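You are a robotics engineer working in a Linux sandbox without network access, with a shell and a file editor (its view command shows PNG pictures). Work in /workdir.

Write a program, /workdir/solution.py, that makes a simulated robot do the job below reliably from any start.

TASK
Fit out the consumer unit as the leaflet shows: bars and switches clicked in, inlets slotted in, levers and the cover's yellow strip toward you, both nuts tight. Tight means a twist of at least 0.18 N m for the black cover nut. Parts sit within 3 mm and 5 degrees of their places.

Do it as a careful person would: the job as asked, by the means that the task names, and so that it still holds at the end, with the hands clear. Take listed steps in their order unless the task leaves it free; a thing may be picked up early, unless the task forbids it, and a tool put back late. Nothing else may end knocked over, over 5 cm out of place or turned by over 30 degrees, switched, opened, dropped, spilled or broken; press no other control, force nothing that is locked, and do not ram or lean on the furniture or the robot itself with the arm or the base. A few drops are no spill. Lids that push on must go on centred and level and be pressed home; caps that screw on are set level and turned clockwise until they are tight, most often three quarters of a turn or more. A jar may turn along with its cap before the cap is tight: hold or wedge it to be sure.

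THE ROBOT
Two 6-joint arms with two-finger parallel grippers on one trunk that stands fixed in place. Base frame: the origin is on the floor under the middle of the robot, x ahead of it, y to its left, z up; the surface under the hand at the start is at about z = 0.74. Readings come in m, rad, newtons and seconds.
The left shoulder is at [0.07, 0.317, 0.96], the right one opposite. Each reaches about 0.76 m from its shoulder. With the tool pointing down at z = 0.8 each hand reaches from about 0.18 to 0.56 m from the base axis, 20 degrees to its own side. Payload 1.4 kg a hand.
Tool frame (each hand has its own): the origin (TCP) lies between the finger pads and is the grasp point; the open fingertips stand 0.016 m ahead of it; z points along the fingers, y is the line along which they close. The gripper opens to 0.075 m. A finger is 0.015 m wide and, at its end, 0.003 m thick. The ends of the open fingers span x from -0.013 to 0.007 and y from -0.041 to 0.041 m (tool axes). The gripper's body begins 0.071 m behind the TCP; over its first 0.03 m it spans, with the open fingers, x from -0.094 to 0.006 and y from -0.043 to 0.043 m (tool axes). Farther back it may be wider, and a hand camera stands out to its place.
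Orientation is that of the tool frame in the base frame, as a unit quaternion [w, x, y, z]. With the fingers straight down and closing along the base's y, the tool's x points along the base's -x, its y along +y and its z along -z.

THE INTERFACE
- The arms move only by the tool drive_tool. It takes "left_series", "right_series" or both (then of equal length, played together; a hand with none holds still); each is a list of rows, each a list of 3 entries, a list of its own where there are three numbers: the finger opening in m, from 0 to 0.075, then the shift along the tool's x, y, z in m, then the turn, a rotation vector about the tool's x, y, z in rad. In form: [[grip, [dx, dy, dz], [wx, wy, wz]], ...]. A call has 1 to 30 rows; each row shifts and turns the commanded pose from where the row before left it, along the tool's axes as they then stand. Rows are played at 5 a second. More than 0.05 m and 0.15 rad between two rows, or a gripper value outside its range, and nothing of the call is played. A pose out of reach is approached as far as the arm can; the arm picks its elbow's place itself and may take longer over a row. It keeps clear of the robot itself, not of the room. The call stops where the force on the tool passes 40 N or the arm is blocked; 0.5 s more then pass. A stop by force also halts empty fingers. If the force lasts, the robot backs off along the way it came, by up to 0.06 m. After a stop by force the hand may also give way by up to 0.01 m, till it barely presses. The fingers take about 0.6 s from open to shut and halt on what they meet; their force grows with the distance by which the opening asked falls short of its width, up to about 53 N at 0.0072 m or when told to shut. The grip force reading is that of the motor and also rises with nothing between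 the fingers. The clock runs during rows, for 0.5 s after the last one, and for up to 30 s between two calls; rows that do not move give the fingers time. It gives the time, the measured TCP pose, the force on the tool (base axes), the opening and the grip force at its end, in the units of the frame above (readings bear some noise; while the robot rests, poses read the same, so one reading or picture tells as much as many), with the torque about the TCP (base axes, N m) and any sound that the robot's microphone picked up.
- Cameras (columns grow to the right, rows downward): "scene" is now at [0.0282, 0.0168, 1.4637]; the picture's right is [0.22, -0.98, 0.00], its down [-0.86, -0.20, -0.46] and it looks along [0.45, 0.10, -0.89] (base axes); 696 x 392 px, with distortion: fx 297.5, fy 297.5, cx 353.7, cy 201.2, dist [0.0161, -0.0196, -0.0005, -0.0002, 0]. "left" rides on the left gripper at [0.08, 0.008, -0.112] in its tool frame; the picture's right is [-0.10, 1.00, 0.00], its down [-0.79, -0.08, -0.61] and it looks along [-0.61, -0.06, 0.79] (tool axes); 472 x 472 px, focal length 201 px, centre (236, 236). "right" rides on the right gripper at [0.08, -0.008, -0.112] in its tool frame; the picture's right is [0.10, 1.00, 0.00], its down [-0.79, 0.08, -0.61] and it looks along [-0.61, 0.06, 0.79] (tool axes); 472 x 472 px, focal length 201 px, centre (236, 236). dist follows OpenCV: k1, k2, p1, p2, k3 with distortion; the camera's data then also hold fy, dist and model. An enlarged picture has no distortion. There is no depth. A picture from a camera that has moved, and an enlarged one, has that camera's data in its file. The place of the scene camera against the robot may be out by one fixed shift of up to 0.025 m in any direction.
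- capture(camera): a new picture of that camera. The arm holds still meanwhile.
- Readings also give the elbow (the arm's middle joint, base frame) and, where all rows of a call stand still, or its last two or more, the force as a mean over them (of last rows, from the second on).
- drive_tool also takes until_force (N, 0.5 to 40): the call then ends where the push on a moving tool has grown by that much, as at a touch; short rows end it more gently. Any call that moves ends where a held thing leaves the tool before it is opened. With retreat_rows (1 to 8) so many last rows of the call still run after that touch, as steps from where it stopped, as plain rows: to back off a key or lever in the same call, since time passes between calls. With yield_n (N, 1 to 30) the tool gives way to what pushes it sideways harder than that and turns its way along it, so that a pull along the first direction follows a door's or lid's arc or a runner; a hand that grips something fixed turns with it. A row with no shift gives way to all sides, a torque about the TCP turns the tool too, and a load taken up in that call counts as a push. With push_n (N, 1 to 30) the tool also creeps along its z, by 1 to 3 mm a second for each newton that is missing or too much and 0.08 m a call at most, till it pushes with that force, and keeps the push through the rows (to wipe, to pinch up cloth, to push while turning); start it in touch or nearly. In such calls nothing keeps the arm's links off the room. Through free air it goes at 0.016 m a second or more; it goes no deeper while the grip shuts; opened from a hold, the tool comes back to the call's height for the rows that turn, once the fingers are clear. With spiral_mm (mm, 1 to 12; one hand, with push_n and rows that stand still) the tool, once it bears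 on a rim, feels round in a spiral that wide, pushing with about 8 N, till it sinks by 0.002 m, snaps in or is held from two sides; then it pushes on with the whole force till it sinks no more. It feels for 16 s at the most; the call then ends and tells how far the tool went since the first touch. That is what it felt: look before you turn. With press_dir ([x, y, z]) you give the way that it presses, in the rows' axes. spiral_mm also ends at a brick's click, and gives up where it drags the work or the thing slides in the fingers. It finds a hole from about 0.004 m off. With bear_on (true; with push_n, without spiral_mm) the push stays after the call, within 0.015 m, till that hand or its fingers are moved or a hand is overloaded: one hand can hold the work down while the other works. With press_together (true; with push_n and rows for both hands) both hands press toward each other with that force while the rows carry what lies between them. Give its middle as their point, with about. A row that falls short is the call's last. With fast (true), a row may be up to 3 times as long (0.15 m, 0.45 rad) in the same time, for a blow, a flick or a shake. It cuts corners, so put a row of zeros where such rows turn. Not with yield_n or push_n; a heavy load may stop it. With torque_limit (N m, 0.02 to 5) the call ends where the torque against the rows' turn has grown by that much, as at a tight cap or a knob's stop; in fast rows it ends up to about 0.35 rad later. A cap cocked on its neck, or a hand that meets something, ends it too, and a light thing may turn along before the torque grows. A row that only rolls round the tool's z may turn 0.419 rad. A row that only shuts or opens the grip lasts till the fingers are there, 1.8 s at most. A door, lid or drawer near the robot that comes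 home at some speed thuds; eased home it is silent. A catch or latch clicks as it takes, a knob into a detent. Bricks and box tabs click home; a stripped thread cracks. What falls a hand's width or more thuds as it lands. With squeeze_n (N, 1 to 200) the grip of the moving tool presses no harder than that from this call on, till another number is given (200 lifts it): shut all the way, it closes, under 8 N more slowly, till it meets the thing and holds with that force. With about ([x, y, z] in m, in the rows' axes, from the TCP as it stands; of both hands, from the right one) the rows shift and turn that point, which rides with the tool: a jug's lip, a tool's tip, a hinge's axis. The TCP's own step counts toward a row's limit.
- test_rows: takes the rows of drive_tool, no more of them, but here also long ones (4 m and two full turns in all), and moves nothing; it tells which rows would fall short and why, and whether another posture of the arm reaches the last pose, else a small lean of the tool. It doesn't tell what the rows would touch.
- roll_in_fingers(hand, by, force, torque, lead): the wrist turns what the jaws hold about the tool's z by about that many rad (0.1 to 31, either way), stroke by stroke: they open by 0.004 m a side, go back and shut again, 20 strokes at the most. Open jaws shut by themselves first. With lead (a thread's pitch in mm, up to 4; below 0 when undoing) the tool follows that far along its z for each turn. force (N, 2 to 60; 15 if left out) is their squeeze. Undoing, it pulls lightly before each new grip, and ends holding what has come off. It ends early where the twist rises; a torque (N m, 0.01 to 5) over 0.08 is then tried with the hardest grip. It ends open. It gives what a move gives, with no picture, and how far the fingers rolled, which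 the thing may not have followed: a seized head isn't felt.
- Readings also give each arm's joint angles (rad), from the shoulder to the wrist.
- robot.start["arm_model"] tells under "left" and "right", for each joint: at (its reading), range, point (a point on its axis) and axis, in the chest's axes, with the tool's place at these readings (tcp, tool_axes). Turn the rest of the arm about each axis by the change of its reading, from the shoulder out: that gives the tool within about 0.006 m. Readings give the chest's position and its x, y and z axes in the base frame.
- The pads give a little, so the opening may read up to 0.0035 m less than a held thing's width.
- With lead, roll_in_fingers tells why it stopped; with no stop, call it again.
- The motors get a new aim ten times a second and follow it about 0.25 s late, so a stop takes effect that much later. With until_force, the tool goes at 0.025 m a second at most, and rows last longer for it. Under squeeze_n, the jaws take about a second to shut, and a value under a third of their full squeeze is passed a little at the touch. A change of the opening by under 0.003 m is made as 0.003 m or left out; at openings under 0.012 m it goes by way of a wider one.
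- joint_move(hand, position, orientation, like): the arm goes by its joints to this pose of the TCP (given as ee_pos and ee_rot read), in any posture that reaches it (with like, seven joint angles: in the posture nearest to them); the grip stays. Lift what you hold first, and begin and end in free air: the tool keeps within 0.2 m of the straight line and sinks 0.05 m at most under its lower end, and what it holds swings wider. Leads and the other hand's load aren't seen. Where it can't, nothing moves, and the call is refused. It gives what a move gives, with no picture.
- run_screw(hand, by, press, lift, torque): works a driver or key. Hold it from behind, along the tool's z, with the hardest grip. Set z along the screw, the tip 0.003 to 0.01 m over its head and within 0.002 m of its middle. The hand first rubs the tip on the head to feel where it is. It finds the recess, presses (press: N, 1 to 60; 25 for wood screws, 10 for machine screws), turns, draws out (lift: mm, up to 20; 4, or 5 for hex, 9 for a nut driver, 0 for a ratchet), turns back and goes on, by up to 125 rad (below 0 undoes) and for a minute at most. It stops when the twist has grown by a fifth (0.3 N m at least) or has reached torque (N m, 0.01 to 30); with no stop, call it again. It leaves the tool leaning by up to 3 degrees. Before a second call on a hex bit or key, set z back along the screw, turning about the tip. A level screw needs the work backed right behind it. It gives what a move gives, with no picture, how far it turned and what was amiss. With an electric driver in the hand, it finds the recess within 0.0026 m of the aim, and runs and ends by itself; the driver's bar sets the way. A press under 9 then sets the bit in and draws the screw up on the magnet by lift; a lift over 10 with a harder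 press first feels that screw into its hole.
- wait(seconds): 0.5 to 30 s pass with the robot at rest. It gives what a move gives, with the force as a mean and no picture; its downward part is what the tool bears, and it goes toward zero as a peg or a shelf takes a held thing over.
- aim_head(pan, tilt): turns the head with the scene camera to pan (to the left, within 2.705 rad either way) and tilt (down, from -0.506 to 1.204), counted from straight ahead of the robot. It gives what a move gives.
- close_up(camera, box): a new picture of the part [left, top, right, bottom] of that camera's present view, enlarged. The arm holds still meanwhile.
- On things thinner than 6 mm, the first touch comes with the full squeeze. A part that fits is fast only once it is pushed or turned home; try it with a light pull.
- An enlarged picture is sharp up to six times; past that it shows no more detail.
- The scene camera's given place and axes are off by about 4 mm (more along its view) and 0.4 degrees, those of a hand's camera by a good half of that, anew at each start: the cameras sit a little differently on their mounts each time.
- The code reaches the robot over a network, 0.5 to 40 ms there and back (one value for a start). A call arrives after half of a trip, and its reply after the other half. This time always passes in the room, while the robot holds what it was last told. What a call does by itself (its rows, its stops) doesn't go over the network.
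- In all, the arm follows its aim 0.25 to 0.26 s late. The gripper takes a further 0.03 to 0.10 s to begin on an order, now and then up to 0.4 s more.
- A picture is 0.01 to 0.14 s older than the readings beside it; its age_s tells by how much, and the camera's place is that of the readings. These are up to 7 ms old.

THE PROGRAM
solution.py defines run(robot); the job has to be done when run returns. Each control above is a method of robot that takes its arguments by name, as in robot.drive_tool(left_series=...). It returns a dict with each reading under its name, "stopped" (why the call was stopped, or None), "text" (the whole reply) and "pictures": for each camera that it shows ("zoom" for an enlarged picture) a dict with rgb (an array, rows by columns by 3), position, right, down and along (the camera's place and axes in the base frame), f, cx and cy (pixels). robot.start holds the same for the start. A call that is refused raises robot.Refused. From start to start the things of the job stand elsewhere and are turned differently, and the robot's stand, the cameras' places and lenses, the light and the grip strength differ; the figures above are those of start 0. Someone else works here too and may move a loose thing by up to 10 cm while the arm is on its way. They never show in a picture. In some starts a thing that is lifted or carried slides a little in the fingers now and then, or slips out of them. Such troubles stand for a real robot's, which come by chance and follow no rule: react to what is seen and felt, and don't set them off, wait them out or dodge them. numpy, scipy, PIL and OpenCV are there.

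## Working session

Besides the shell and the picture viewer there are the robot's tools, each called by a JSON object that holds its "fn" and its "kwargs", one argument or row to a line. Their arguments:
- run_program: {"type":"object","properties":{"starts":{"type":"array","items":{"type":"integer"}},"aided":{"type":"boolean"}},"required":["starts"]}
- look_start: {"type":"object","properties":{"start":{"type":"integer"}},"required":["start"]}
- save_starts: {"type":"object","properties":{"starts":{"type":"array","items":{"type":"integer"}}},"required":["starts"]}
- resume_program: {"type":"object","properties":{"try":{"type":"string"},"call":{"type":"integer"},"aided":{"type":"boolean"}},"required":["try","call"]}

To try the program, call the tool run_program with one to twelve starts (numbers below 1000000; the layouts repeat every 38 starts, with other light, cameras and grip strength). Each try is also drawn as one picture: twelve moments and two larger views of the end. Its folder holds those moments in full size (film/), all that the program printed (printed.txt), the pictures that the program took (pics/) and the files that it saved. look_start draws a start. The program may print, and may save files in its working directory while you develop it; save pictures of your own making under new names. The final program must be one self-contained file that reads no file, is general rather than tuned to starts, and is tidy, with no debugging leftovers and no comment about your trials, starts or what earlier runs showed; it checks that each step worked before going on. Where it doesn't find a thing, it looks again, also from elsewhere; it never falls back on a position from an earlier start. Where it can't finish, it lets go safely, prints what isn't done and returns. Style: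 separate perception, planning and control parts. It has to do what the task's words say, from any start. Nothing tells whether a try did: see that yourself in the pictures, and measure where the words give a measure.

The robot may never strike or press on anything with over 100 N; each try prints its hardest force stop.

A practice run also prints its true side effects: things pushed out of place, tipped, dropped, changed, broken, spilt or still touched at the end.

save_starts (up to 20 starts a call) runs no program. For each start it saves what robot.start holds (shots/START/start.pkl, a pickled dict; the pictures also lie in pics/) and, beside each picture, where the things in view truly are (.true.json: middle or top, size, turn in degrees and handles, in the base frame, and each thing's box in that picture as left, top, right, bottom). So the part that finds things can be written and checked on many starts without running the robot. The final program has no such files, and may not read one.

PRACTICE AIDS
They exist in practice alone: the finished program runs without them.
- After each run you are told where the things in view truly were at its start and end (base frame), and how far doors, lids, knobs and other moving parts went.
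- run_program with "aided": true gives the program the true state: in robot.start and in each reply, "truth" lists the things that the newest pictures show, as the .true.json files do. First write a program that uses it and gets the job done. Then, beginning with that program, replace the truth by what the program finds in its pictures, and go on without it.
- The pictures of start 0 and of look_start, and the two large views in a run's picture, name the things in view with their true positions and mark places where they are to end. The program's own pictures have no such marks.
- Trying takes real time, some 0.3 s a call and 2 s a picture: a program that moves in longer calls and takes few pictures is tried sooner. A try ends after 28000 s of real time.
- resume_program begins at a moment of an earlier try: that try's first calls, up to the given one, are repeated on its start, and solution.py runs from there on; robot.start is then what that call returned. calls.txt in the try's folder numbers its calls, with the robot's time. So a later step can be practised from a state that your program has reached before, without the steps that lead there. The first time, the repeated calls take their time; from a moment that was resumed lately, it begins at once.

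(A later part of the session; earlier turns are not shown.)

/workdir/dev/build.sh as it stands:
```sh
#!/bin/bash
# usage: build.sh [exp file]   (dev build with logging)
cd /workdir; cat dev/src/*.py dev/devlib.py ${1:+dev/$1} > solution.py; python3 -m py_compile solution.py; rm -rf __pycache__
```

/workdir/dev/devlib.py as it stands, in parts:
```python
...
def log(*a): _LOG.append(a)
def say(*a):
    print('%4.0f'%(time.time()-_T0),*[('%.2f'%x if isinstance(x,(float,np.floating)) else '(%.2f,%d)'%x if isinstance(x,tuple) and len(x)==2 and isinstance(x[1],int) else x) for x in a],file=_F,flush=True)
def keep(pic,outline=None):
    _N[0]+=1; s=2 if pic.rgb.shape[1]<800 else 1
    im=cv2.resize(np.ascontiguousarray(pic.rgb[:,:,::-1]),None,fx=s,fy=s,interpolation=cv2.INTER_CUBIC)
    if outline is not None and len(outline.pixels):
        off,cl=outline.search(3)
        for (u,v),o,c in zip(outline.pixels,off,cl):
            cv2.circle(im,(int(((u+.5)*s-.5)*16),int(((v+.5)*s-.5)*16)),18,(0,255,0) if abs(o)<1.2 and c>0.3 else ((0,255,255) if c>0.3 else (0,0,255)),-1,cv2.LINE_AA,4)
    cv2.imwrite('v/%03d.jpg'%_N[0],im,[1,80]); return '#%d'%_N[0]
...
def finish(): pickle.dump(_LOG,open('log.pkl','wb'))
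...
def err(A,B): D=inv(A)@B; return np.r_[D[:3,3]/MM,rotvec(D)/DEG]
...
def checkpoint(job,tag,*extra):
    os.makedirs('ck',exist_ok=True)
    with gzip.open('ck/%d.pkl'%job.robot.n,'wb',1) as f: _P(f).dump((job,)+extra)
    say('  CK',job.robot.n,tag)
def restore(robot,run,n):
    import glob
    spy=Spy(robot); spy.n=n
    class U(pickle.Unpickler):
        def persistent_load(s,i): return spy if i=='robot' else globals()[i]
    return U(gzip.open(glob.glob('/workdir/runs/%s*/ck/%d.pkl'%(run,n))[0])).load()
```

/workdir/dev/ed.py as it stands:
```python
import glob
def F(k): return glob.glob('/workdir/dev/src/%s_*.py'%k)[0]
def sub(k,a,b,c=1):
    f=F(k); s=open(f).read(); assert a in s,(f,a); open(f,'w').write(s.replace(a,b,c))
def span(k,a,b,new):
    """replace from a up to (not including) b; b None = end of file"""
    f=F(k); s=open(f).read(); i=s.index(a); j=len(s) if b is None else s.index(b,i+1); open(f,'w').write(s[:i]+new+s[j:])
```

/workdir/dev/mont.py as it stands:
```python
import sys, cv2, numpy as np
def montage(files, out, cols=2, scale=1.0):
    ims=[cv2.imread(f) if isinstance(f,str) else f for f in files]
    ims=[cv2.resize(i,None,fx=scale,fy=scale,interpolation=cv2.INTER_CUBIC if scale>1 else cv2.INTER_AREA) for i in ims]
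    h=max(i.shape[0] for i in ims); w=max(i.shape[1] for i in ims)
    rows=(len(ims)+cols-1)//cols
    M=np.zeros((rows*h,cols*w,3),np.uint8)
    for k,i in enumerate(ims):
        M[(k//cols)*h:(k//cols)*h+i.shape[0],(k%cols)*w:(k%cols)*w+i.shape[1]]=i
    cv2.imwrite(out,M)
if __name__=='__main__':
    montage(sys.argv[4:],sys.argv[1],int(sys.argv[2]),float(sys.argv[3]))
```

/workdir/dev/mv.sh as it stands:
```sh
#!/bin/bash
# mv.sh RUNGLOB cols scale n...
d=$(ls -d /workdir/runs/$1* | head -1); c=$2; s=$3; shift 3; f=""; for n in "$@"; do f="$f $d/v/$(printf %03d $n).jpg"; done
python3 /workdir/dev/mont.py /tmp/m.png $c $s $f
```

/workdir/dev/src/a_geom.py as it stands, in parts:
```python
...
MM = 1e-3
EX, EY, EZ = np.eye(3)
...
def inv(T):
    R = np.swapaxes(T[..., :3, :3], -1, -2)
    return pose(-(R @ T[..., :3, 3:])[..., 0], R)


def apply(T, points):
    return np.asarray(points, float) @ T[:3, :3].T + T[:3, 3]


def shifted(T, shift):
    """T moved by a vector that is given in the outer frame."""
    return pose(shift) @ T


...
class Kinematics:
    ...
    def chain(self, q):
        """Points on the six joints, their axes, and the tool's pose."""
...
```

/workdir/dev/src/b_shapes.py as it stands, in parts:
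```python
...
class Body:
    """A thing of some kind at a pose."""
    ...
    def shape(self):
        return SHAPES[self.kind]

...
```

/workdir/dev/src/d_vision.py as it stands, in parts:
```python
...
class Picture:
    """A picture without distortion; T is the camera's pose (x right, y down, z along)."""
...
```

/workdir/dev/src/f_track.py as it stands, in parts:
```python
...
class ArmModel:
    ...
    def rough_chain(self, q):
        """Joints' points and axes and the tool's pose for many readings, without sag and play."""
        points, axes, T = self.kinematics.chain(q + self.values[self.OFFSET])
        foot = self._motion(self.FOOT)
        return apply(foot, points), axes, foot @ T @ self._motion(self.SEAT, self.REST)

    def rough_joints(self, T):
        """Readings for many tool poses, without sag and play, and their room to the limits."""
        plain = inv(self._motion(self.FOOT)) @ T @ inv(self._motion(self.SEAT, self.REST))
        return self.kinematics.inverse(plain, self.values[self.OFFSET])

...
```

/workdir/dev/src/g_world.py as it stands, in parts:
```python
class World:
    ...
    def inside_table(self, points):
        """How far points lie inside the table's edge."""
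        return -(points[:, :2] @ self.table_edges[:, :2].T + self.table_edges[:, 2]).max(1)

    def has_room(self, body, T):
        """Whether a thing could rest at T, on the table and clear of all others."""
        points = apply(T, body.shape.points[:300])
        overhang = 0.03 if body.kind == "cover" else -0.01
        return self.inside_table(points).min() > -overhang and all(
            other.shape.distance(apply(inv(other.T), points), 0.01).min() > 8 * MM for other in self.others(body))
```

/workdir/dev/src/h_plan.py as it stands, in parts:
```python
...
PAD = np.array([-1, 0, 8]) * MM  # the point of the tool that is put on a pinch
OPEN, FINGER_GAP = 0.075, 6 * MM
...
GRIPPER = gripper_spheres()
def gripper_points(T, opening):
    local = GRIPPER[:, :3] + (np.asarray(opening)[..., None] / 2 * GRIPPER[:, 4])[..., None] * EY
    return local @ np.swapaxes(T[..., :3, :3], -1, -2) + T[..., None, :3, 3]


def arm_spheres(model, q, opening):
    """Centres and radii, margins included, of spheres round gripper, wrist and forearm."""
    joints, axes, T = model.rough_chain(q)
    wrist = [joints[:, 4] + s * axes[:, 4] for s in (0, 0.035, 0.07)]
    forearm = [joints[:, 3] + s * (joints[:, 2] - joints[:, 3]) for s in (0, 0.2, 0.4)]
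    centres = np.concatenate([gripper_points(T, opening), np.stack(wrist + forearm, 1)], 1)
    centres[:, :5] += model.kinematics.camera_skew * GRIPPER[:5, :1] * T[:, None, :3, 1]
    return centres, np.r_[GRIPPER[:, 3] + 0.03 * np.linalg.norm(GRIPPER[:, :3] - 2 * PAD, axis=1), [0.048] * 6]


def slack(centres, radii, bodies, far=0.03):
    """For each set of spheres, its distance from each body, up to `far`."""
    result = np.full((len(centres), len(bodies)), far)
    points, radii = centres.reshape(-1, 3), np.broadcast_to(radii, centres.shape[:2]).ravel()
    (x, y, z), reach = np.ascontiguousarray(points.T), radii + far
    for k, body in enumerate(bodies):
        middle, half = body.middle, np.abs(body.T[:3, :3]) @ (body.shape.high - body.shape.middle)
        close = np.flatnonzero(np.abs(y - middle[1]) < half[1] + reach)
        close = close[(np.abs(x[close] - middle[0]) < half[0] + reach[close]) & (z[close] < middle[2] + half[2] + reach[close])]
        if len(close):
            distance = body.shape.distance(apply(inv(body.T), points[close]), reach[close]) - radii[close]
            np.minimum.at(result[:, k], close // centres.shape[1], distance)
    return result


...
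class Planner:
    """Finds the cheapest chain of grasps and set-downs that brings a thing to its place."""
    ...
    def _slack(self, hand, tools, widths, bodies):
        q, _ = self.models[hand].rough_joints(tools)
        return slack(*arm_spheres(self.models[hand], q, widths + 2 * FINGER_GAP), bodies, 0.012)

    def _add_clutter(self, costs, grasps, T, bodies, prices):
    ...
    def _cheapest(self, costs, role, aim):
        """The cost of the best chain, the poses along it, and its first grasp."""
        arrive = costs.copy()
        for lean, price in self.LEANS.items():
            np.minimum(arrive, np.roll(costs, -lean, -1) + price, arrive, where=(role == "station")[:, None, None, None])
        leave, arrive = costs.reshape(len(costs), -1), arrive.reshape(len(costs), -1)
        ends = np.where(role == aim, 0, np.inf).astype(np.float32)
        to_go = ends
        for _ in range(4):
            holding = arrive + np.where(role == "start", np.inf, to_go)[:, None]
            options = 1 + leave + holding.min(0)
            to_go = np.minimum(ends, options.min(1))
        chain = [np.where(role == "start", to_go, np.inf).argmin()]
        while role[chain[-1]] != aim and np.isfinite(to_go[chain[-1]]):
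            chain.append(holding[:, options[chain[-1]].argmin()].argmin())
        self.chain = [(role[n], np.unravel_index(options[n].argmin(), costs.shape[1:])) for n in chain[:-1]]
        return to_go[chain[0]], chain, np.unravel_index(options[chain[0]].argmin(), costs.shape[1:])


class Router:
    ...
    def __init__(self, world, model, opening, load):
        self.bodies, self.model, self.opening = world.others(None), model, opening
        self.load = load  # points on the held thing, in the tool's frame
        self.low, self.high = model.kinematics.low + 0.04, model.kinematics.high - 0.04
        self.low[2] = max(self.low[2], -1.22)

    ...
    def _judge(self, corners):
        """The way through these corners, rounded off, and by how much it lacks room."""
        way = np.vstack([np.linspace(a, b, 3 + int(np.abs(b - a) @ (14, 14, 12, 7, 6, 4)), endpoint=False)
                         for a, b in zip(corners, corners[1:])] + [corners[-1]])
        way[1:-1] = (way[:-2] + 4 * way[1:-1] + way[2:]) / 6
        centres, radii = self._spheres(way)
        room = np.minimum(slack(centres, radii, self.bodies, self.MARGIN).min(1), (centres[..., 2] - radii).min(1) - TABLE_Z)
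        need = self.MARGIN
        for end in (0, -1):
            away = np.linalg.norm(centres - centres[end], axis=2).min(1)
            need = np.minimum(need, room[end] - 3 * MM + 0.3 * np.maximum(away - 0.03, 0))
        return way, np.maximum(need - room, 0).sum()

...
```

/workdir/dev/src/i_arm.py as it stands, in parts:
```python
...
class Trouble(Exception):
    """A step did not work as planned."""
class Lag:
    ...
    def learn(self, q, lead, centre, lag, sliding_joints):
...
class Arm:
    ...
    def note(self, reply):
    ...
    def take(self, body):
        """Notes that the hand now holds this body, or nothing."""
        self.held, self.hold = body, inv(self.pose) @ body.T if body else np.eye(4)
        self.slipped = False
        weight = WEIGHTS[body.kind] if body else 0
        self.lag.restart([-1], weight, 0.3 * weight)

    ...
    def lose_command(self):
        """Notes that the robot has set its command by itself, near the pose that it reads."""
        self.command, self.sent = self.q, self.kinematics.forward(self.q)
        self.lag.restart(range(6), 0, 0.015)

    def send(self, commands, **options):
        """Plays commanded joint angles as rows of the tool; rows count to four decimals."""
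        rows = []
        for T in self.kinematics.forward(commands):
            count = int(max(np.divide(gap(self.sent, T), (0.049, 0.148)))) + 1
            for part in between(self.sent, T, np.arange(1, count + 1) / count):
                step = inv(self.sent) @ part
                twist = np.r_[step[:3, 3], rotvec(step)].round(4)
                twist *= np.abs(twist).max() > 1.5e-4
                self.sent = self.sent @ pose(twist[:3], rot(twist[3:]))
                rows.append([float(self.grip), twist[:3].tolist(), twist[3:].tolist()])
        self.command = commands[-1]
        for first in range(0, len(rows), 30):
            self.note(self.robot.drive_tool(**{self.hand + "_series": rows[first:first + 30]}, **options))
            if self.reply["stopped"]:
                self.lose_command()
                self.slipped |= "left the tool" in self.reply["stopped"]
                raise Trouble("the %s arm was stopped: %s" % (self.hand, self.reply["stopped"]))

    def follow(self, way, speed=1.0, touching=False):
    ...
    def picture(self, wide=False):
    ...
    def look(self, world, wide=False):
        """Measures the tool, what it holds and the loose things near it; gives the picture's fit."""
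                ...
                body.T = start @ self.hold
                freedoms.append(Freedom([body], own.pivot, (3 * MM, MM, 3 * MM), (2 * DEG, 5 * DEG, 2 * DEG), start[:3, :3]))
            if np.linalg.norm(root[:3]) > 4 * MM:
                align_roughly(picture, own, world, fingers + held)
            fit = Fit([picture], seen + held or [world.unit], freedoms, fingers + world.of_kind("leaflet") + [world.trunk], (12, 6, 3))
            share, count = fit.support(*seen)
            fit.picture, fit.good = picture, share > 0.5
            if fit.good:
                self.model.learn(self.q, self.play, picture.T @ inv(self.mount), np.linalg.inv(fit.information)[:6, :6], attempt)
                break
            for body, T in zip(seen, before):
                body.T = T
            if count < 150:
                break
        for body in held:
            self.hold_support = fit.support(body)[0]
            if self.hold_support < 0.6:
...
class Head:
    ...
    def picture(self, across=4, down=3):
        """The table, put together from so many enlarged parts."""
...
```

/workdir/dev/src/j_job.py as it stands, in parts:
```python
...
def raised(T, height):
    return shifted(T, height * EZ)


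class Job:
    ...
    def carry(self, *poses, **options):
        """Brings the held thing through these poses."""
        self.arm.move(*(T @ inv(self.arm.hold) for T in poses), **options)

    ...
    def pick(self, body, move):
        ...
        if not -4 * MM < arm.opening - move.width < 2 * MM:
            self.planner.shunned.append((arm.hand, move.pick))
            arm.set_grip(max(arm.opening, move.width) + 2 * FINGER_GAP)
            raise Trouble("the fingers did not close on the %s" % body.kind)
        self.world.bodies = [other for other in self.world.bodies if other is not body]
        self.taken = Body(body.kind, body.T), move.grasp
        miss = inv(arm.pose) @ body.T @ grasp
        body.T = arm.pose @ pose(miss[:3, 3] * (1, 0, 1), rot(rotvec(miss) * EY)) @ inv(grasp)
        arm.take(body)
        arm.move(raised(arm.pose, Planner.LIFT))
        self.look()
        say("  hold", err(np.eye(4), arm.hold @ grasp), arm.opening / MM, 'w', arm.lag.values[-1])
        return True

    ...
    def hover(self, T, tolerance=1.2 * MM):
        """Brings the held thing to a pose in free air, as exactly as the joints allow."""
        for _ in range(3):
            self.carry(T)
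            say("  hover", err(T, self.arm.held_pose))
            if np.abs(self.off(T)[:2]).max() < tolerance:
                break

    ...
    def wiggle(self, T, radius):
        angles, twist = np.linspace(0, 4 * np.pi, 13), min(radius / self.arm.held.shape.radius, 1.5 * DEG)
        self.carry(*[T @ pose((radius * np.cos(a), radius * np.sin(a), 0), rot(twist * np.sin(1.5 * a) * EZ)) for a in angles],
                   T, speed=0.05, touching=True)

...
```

```bash
cd /workdir/dev; python3 - <<'EOF'
from ed import *
span('h','def arm_spheres(','def slack(','''def hand_points(kinematics, T, opening):
    centres = gripper_points(T, opening)
    centres[:, :5] += kinematics.camera_skew * GRIPPER[:5, :1] * T[:, None, :3, 1]
    return centres


def arm_spheres(model, q, opening):
    """Centres and radii, margins included, of spheres round gripper, wrist and forearm."""
    joints, axes, T = model.rough_chain(q)
    wrist = [joints[:, 4] + s * axes[:, 4] for s in (0, 0.035, 0.07)]
    forearm = [joints[:, 3] + s * (joints[:, 2] - joints[:, 3]) for s in (0, 0.2, 0.4)]
    centres = np.concatenate([hand_points(model.kinematics, T, opening), np.stack(wrist + forearm, 1)], 1)
    return centres, np.r_[GRIPPER[:, 3] + 0.03 * np.linalg.norm(GRIPPER[:, :3] - 2 * PAD, axis=1), [0.048] * 6]


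def room_to_itself(kinematics, q, opening):
    """How far the hand keeps from trunk and upper arm as the robot reckons it, less a margin."""
    joints, _, T = kinematics.chain(q)
    centres = hand_points(kinematics, T, opening)
    upper, offsets = joints[:, 2:3] - joints[:, 1:2], centres - joints[:, 1:2]
    along = np.clip((offsets * upper).sum(2, keepdims=True) / kinematics.UPPER ** 2, -0.3, 1)
    to_arm = (np.linalg.norm(offsets - along * upper, axis=2) - GRIPPER[:, 3]).min(1) - 0.05
    return np.minimum(to_arm, slack(centres, GRIPPER[:, 3], [Body("trunk", np.eye(4))], 0.04)[:, 0]) - 7 * MM


''')
sub('h','''        q, _ = self.models[hand].rough_joints(tools)
        return slack(*arm_spheres(self.models[hand], q, widths + 2 * FINGER_GAP), bodies, 0.012)
''','''        """The room between the arm and each body; the last is the trunk, which overhangs the table."""
        model, opening = self.models[hand], widths + 2 * FINGER_GAP
        q, above = (model.rough_joints(shifted(tools, z * EZ))[0] for z in (0, self.LIFT))
        gaps = slack(*arm_spheres(model, q, opening), bodies, 0.012)
        for joints in (q, (q + above) / 2, above) * int(tools[:, 0, 3].min() < 0.38):
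            gaps[:, -1] = np.minimum(gaps[:, -1], room_to_itself(model.kinematics, joints, opening))
        return gaps
''')
sub('h','''        need = self.MARGIN
''','''        own = room_to_itself(self.model.kinematics, way, np.full(len(way), self.opening))
        need = self.MARGIN
''')
sub('h','''np.maximum(need - room, 0).sum()''','''np.maximum(need - room, 0).sum() + np.maximum(min(own[0], own[-1], 0) - own, 0).sum()''')
sub('h','''        self.low[2] = max(self.low[2], -1.22)''','''        self.low[1:3] = -0.6, -1.22''')
sub('h','''        self.chain = [(role[n], np.unravel_index(options[n].argmin(), costs.shape[1:])) for n in chain[:-1]]
''','')
sub('i','''            if self.reply["stopped"]:
                self.lose_command()
                self.slipped |= "left the tool" in self.reply["stopped"]
                raise Trouble("the %s arm was stopped: %s" % (self.hand, self.reply["stopped"]))
''','''            if self.reply["stopped"] or "out of reach" in self.reply["text"]:
                self.lose_command()
                self.slipped |= "left the tool" in self.reply["text"]
                raise Trouble("the %s arm fell short: %s" % (self.hand, self.reply["stopped"] or "out of reach"))
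''')
sub('i','''                self.model.learn(self.q, self.play, picture.T''','''                log("look", self.hand, self.q, self.play, start, picture.T @ inv(self.mount), root, np.linalg.inv(fit.information)[:6, :6], self.held and self.held.kind, self.force)
                self.model.learn(self.q, self.play, picture.T''')
sub('j','''        arm.take(body)
        arm.move(raised(arm.pose, Planner.LIFT))
''','''        arm.take(body)
        clear = shifted(arm.pose, self.world.way_out(body))
        arm.move(clear, raised(clear, Planner.LIFT))
''')
sub('g','''    def has_room(''','''    def way_out(self, body):
        """The shift that brings a thing out from under the trunk."""
        points = apply(inv(self.trunk.T) @ body.T, body.shape.points) + (-6 * MM, 0, 0)
        front, side, _ = self.trunk.shape.high
        return (front - points[np.abs(points[:, 1]) < side + 0.012, 0]).max(initial=0) * np.array([1, 0, 0.1])

    def has_room(''')
sub('g','''        return self.inside_table(points).min() > -overhang and all(''','''        return self.inside_table(points).min() > -overhang and not self.way_out(Body(body.kind, T)).any() and all(''')
EOF
cat > exp11.py <<'EOF'

def run(robot):
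  job,step,move=restore(robot,'019_start27',86); arm=job.arm; R=job.robot
  try:
    seat=move.target
    job.hover(raised(seat,step.mouth+5*MM),0.8*MM); job.look(); say('seen',err(seat,arm.held_pose))
    job.carry(raised(seat,step.mouth-5*MM),speed=0.1,touching=True); say('mouth',err(seat,arm.held_pose),arm.force)
    job.look(); say('seen',err(seat,arm.held_pose))
    job.wiggle(raised(seat,step.mouth-7*MM),2*MM); say('wig',err(seat,arm.held_pose),arm.force)
    job.look(); say('seen',err(seat,arm.held_pose))
    job.carry(raised(seat,step.mouth-12*MM),speed=0.1,touching=True); say('low',err(seat,arm.held_pose),arm.force)
    job.look(); say('seen',err(seat,arm.held_pose))
    checkpoint(job,'on',step,move)
    for k in range(3):
        rep=R.roll_in_fingers(hand=arm.hand,by=4,force=15,torque=0.3,lead=1.5); arm.note(rep); say(rep['clock'],err(seat,arm.held_pose),arm.opening/MM,arm.q*100)
        p=R.close_up(camera='scene',box=[220,110,320,190])['pictures']['zoom']; keep(Picture(p,None)); job.look(); say('seen',err(seat,arm.held_pose))
  except Exception: say(traceback.format_exc())
  finish()
EOF
./build.sh exp11.py; sed -i 's/\[:400\]/[:600]/' devlib.py
```

```text
(no output)
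```

{"fn": "resume_program", "kwargs": {
  "try": "019_start27",
  "call": 86
}}

```text
start 27: the program ran to its end; ended at 253 s after 20 calls; force stops 0; side effects: none; picture: runs/021_start27/film.png
truly, at the start (base frame, m): cable inlet middle [0.279, 0.171, 0.758], turned -99.0 degrees; cable inlet middle [0.299, 0.029, 0.758], turned -140.0 degrees; cable inlet middle [0.24, -0.049, 0.758], turned 92.0 degrees; cable inlet middle [0.346, -0.038, 0.758], turned -100.0 degrees; white front cover middle [0.483, -0.379, 0.763], turned 157.0 degrees; red main switch middle [0.314, 0.531, 0.758], turned 93.0 degrees; blue earth leakage switch middle [0.534, 0.55, 0.758], turned 167.0 degrees; narrow circuit breaker middle [0.482, 0.283, 0.776], turned -85.0 degrees; narrow circuit breaker middle [0.377, 0.463, 0.776], turned -94.0 degrees; narrow circuit breaker middle [0.336, 0.389, 0.776], turned -82.0 degrees; blue earth leakage switch middle [0.489, 0.393, 0.758], turned 31.0 degrees; narrow circuit breaker middle [0.275, 0.256, 0.776], turned -52.0 degrees; narrow circuit breaker middle [0.38, 0.281, 0.776], turned -100.0 degrees; narrow circuit breaker middle [0.379, 0.231, 0.776], turned -85.0 degrees; green earth bar middle [0.208, 0.093, 0.746], turned 95.0 degrees; blue neutral bar middle [0.193, 0.442, 0.746], turned -117.0 degrees
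truly, at the end (base frame, m): cable inlet middle [0.279, 0.171, 0.758], turned -99.0 degrees; cable inlet middle [0.299, 0.029, 0.758], turned -140.0 degrees; cable inlet middle [0.24, -0.049, 0.758], turned 92.0 degrees; cable inlet middle [0.346, -0.038, 0.758], turned -100.0 degrees; white front cover middle [0.45, 0.026, 0.786], turned -82.0 degrees; red main switch middle [0.314, 0.531, 0.758], turned 93.0 degrees; blue earth leakage switch middle [0.534, 0.55, 0.758], turned 167.0 degrees; narrow circuit breaker middle [0.482, 0.283, 0.776], turned -85.0 degrees; narrow circuit breaker middle [0.377, 0.463, 0.776], turned -94.0 degrees; narrow circuit breaker middle [0.336, 0.389, 0.776], turned -82.0 degrees; blue earth leakage switch middle [0.489, 0.393, 0.758], turned 31.0 degrees; narrow circuit breaker middle [0.275, 0.256, 0.776], turned -52.0 degrees; narrow circuit breaker middle [0.38, 0.281, 0.776], turned -100.0 degrees; narrow circuit breaker middle [0.379, 0.231, 0.776], turned -85.0 degrees; green earth bar middle [0.208, 0.093, 0.746], turned 95.0 degrees; blue neutral bar middle [0.193, 0.442, 0.746], turned -117.0 degrees
```

```bash
cd /workdir; cat runs/021*/log.txt; dev/mv.sh 021 4 0.4 1 2 3 4 5 6 9 10
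```

```text
 107   hover [ 1.0 -0.8  1.2 -0.1 -0.1  0.1]
 108   hover [ 0.3  0.4 -0.4  0.1  0.0  0.1]
 108   look #1 l (0.85,770)  corr [-0.1 -0.4  0.7] 0.1 held (0.61,135)
 108 seen [-0.0  0.2 11.4  0.3  0.2  0.1]
 110 mouth [ 0.7 -0.4  6.6  0.2  0.1 -0.1] [ 2.5 -0.3  7.6]
 111   look #2 l (0.84,771)  corr [-0.1 -0.1  0.9] 0.1 held (0.60,136)
 111 seen [ 0.8 -0.6  7.3  0.1  0.5 -0.0]
 126 wig [ 1.1 -1.8  7.8 -0.7 -0.4 -0.4] [ 2.3 -0.6  4.4]
 126   refit 0.61 [ 0.5 -0.2 -0.7 -0.0  0.1 -0.1]
 126   look #3 l (0.80,792)  corr [ 0.1 -0.4 -0.6] 0.2 held (0.60,134)
 126 seen [ 1.4 -2.4  6.5 -0.6 -0.3 -0.7]
 129 low [ 1.8 -3.3  6.3 -0.7 -0.4 -0.4] [ 2.4 -0.5  9.1]
 129   refit 0.61 [ 0.3 -0.1 -0.7  0.7  1.3  0.0]
 129   look #4 l (0.80,793)  corr [-0.8  0.3 -0.0] 0.1 held (0.57,136)
 129 seen [ 1.7 -2.6  5.6  0.0  0.9 -0.4]
 129   CK 97 on
 181    !! 98 roll_in_fingers fingers rolled: 2.635 | strokes: 3 | stopped: the grip shut on nothing ['fingers rolled', 'strokes']
 181 247.90 [   1.5   -4.5   -5.3   24.2   -4.8 -155.5] 0.00 [-55.0  47.1  34.4  62.0  13.2 179.1]
 183   refit 0.28 [  6.9  -0.8   2.6  -3.2 -12.0   0.5]
 183   look #6 l (0.77,1106)  corr [-0.2  0.6 -0.1] 0.3 held (0.24,112)
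 183 seen [   1.7   -3.9   -5.4   24.0   -4.8 -155.7]
 185    !! 101 roll_in_fingers fingers rolled: 0.0 | strokes: 0 | stopped: the jaws are shut, and hold nothing ['fingers rolled', 'strokes']
 185 250.40 [   1.7   -3.9   -5.4   24.0   -4.8 -155.7] 0.00 [-55.0  47.1  34.4  62.0  13.2 179.1]
 186   refit 0.24 [  6.8  -1.1   2.7  -2.9 -12.3   0.3]
 186   look #8 l (0.77,1108)  corr [ 0.1  0.1 -0.0] 0.1 held (0.25,110)
 186 seen [   1.8   -3.9   -5.4   24.0   -4.7 -155.8]
 187    !! 104 roll_in_fingers fingers rolled: 0.0 | strokes: 0 | stopped: the jaws are shut, and hold nothing ['fingers rolled', 'strokes']
 187 252.90 [   1.8   -3.9   -5.4   24.0   -4.7 -155.8] 0.00 [-55.0  47.1  34.4  62.0  13.2 179.1]
 189   refit 0.28 [ 11.0  -2.5   9.7  -3.7 -13.9   0.2]
 189   look #10 l (0.77,1108)  corr [ 0.0  0.1 -0.0] 0.1 held (0.24,110)
 189 seen [   1.8   -3.9   -5.4   24.0   -4.7 -155.8]
```

View /tmp/m.png

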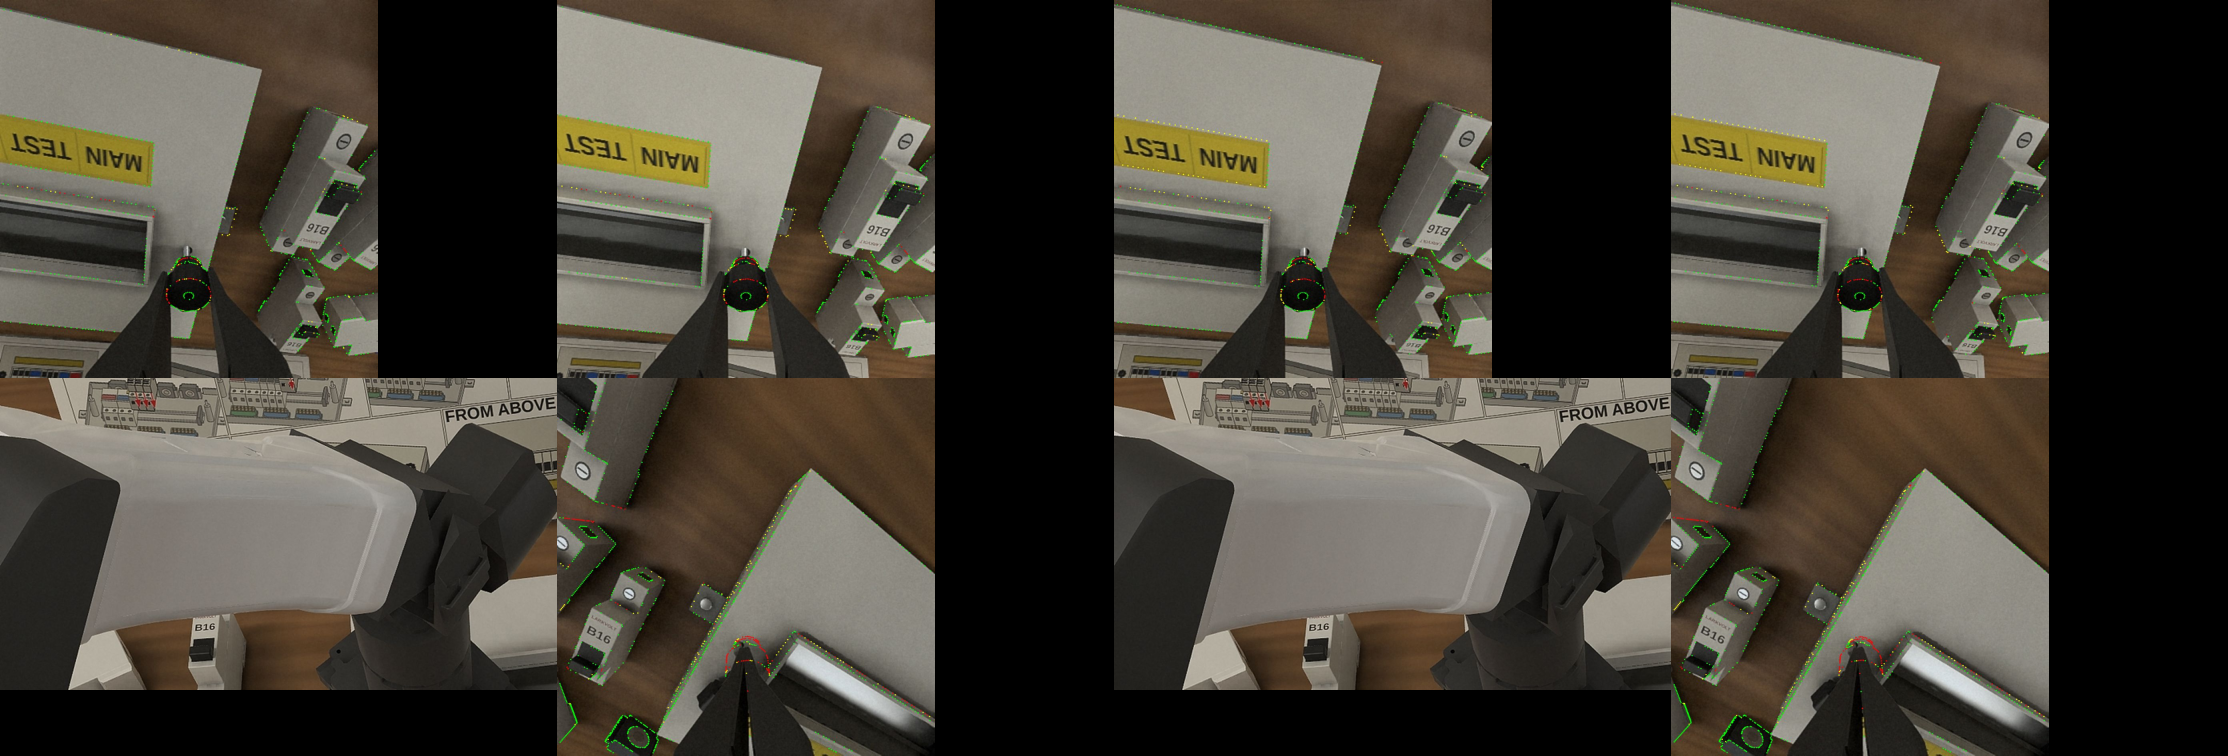

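```bash
cd /workdir; ls dev dev/src; wc -l dev/src/*.py; cat dev/build.sh; cat dev/devlib.py
```

```text
# NOTES (dev only)
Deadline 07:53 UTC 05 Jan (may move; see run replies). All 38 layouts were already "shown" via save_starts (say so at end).
Leaflet order: 2) bars L->R green, blue, blue (front holders, screws up) 3) 4 inlets (back slots) 4) red main (slots1-2)+RCD (3-4)
5) 3 breakers 6) RCD 7) 3 breakers 8) cover (yellow strip toward robot) 9) 2 nuts on posts. Levers toward robot.
Truth lists only 16 things (no nuts, no base, only one of the 2 blue bars). shots/N = saved starts 0..39; dev/truth.py; dev/mont.py (montage).
Bars nearly always lie on side; wide switches mostly on side; breakers upright yaw -137..-47; inlets upright any yaw; cover any yaw, right side.
Parts lie up to 0.76 m from the left shoulder (top-down reach ~0.55) -> tilted grasps needed. Table z=0.74, always wood.
dev:
an4.py
an5.py
an6.py
an7.py
an8.py
an9.py
build.sh
cal1.py
cal2.py
cal3.py
cal4.py
cal5.py
devlib.py
ed.py
exp1.py
exp10.py
exp11.py
exp2.py
exp3.py
exp4.py
exp5.py
exp6.py
exp7.py
exp8.py
exp9.py
explib.py
f1.py
far.py
fitmodel.py
fm1.py
fm2.py
fm3.py
fm4.py
mont.py
mv.sh
off.py
p1.py
par.json
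pmodels.py
sc1.py
sc2.py
src
t1.py
t2.py
t3.py
t4.py
t5.py
truth.py
util.py
v1.py
v2.py

dev/src:
a_geom.py
b_shapes.py
c_models.py
d_vision.py
e_detect.py
f_track.py
g_world.py
h_plan.py
i_arm.py
j_job.py
   168 dev/src/a_geom.py
   113 dev/src/b_shapes.py
   116 dev/src/c_models.py
   271 dev/src/d_vision.py
   273 dev/src/e_detect.py
   109 dev/src/f_track.py
    85 dev/src/g_world.py
   331 dev/src/h_plan.py
   249 dev/src/i_arm.py
   330 dev/src/j_job.py
  2045 total
#!/bin/bash
# usage: build.sh [exp file]   (dev build with logging)
cd /workdir; cat dev/src/*.py dev/devlib.py ${1:+dev/$1} > solution.py; python3 -m py_compile solution.py; rm -rf __pycache__

import time, pickle, os, traceback
cv2.setNumThreads(1)
np.set_printoptions(precision=1,suppress=True,linewidth=200,floatmode='fixed')
_LOG=[]; _F=open('log.txt','w'); _T0=time.time(); _N=[0]
os.makedirs('v',exist_ok=True)
def log(*a): _LOG.append(a)
def say(*a):
    print('%4.0f'%(time.time()-_T0),*[('%.2f'%x if isinstance(x,(float,np.floating)) else '(%.2f,%d)'%x if isinstance(x,tuple) and len(x)==2 and isinstance(x[1],int) else x) for x in a],file=_F,flush=True)
def keep(pic,outline=None):
    _N[0]+=1; s=2 if pic.rgb.shape[1]<800 else 1
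    im=cv2.resize(np.ascontiguousarray(pic.rgb[:,:,::-1]),None,fx=s,fy=s,interpolation=cv2.INTER_CUBIC)
    if outline is not None and len(outline.pixels):
        off,cl=outline.search(3)
        for (u,v),o,c in zip(outline.pixels,off,cl):
            cv2.circle(im,(int(((u+.5)*s-.5)*16),int(((v+.5)*s-.5)*16)),18,(0,255,0) if abs(o)<1.2 and c>0.3 else ((0,255,255) if c>0.3 else (0,0,255)),-1,cv2.LINE_AA,4)
    cv2.imwrite('v/%03d.jpg'%_N[0],im,[1,80]); return '#%d'%_N[0]
def show(arm,fit,start,rough):
    T=arm.pose
    say('  look',keep(fit.picture,fit.outlines[0]),arm.hand[0],fit.support(),'R'*int(rough),'corr',(T[:3,3]-start[:3,3])/MM,'%.1f'%(gap(T,start)[1]/DEG),*(['held',fit.support(arm.held)] if arm.held else []))
def finish(): pickle.dump(_LOG,open('log.pkl','wb'))
class Spy:
    STD=('clock','left_','right_','chest','head pan','left joints allow','right joints allow')
    def __init__(s,r): s.r=r; s.start=r.start; s.Refused=r.Refused; s.n=0
    def __getattr__(s,name):
        def call(**k):
            s.n+=1; rep=getattr(s.r,name)(**k)
            if name not in ('capture','close_up','test_rows'):
                odd=[l for l in rep['text'].split('\n') if not l.startswith(s.STD)]
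                if odd: say('   !!',s.n,name,' | '.join(odd)[:600],[k for k in rep if not k.startswith(s.STD+('text','stopped','pictures'))])
            return rep
        return call
def err(A,B): D=inv(A)@B; return np.r_[D[:3,3]/MM,rotvec(D)/DEG]
import gzip
class _P(pickle.Pickler):
    def persistent_id(s,o):
        if isinstance(o,Spy): return 'robot'
        if isinstance(o,type) and globals().get(o.__name__) is o: return o.__name__
def checkpoint(job,tag,*extra):
    os.makedirs('ck',exist_ok=True)
    with gzip.open('ck/%d.pkl'%job.robot.n,'wb',1) as f: _P(f).dump((job,)+extra)
    say('  CK',job.robot.n,tag)
def restore(robot,run,n):
    import glob
    spy=Spy(robot); spy.n=n
    class U(pickle.Unpickler):
        def persistent_load(s,i): return spy if i=='robot' else globals()[i]
    return U(gzip.open(glob.glob('/workdir/runs/%s*/ck/%d.pkl'%(run,n))[0])).load()
```

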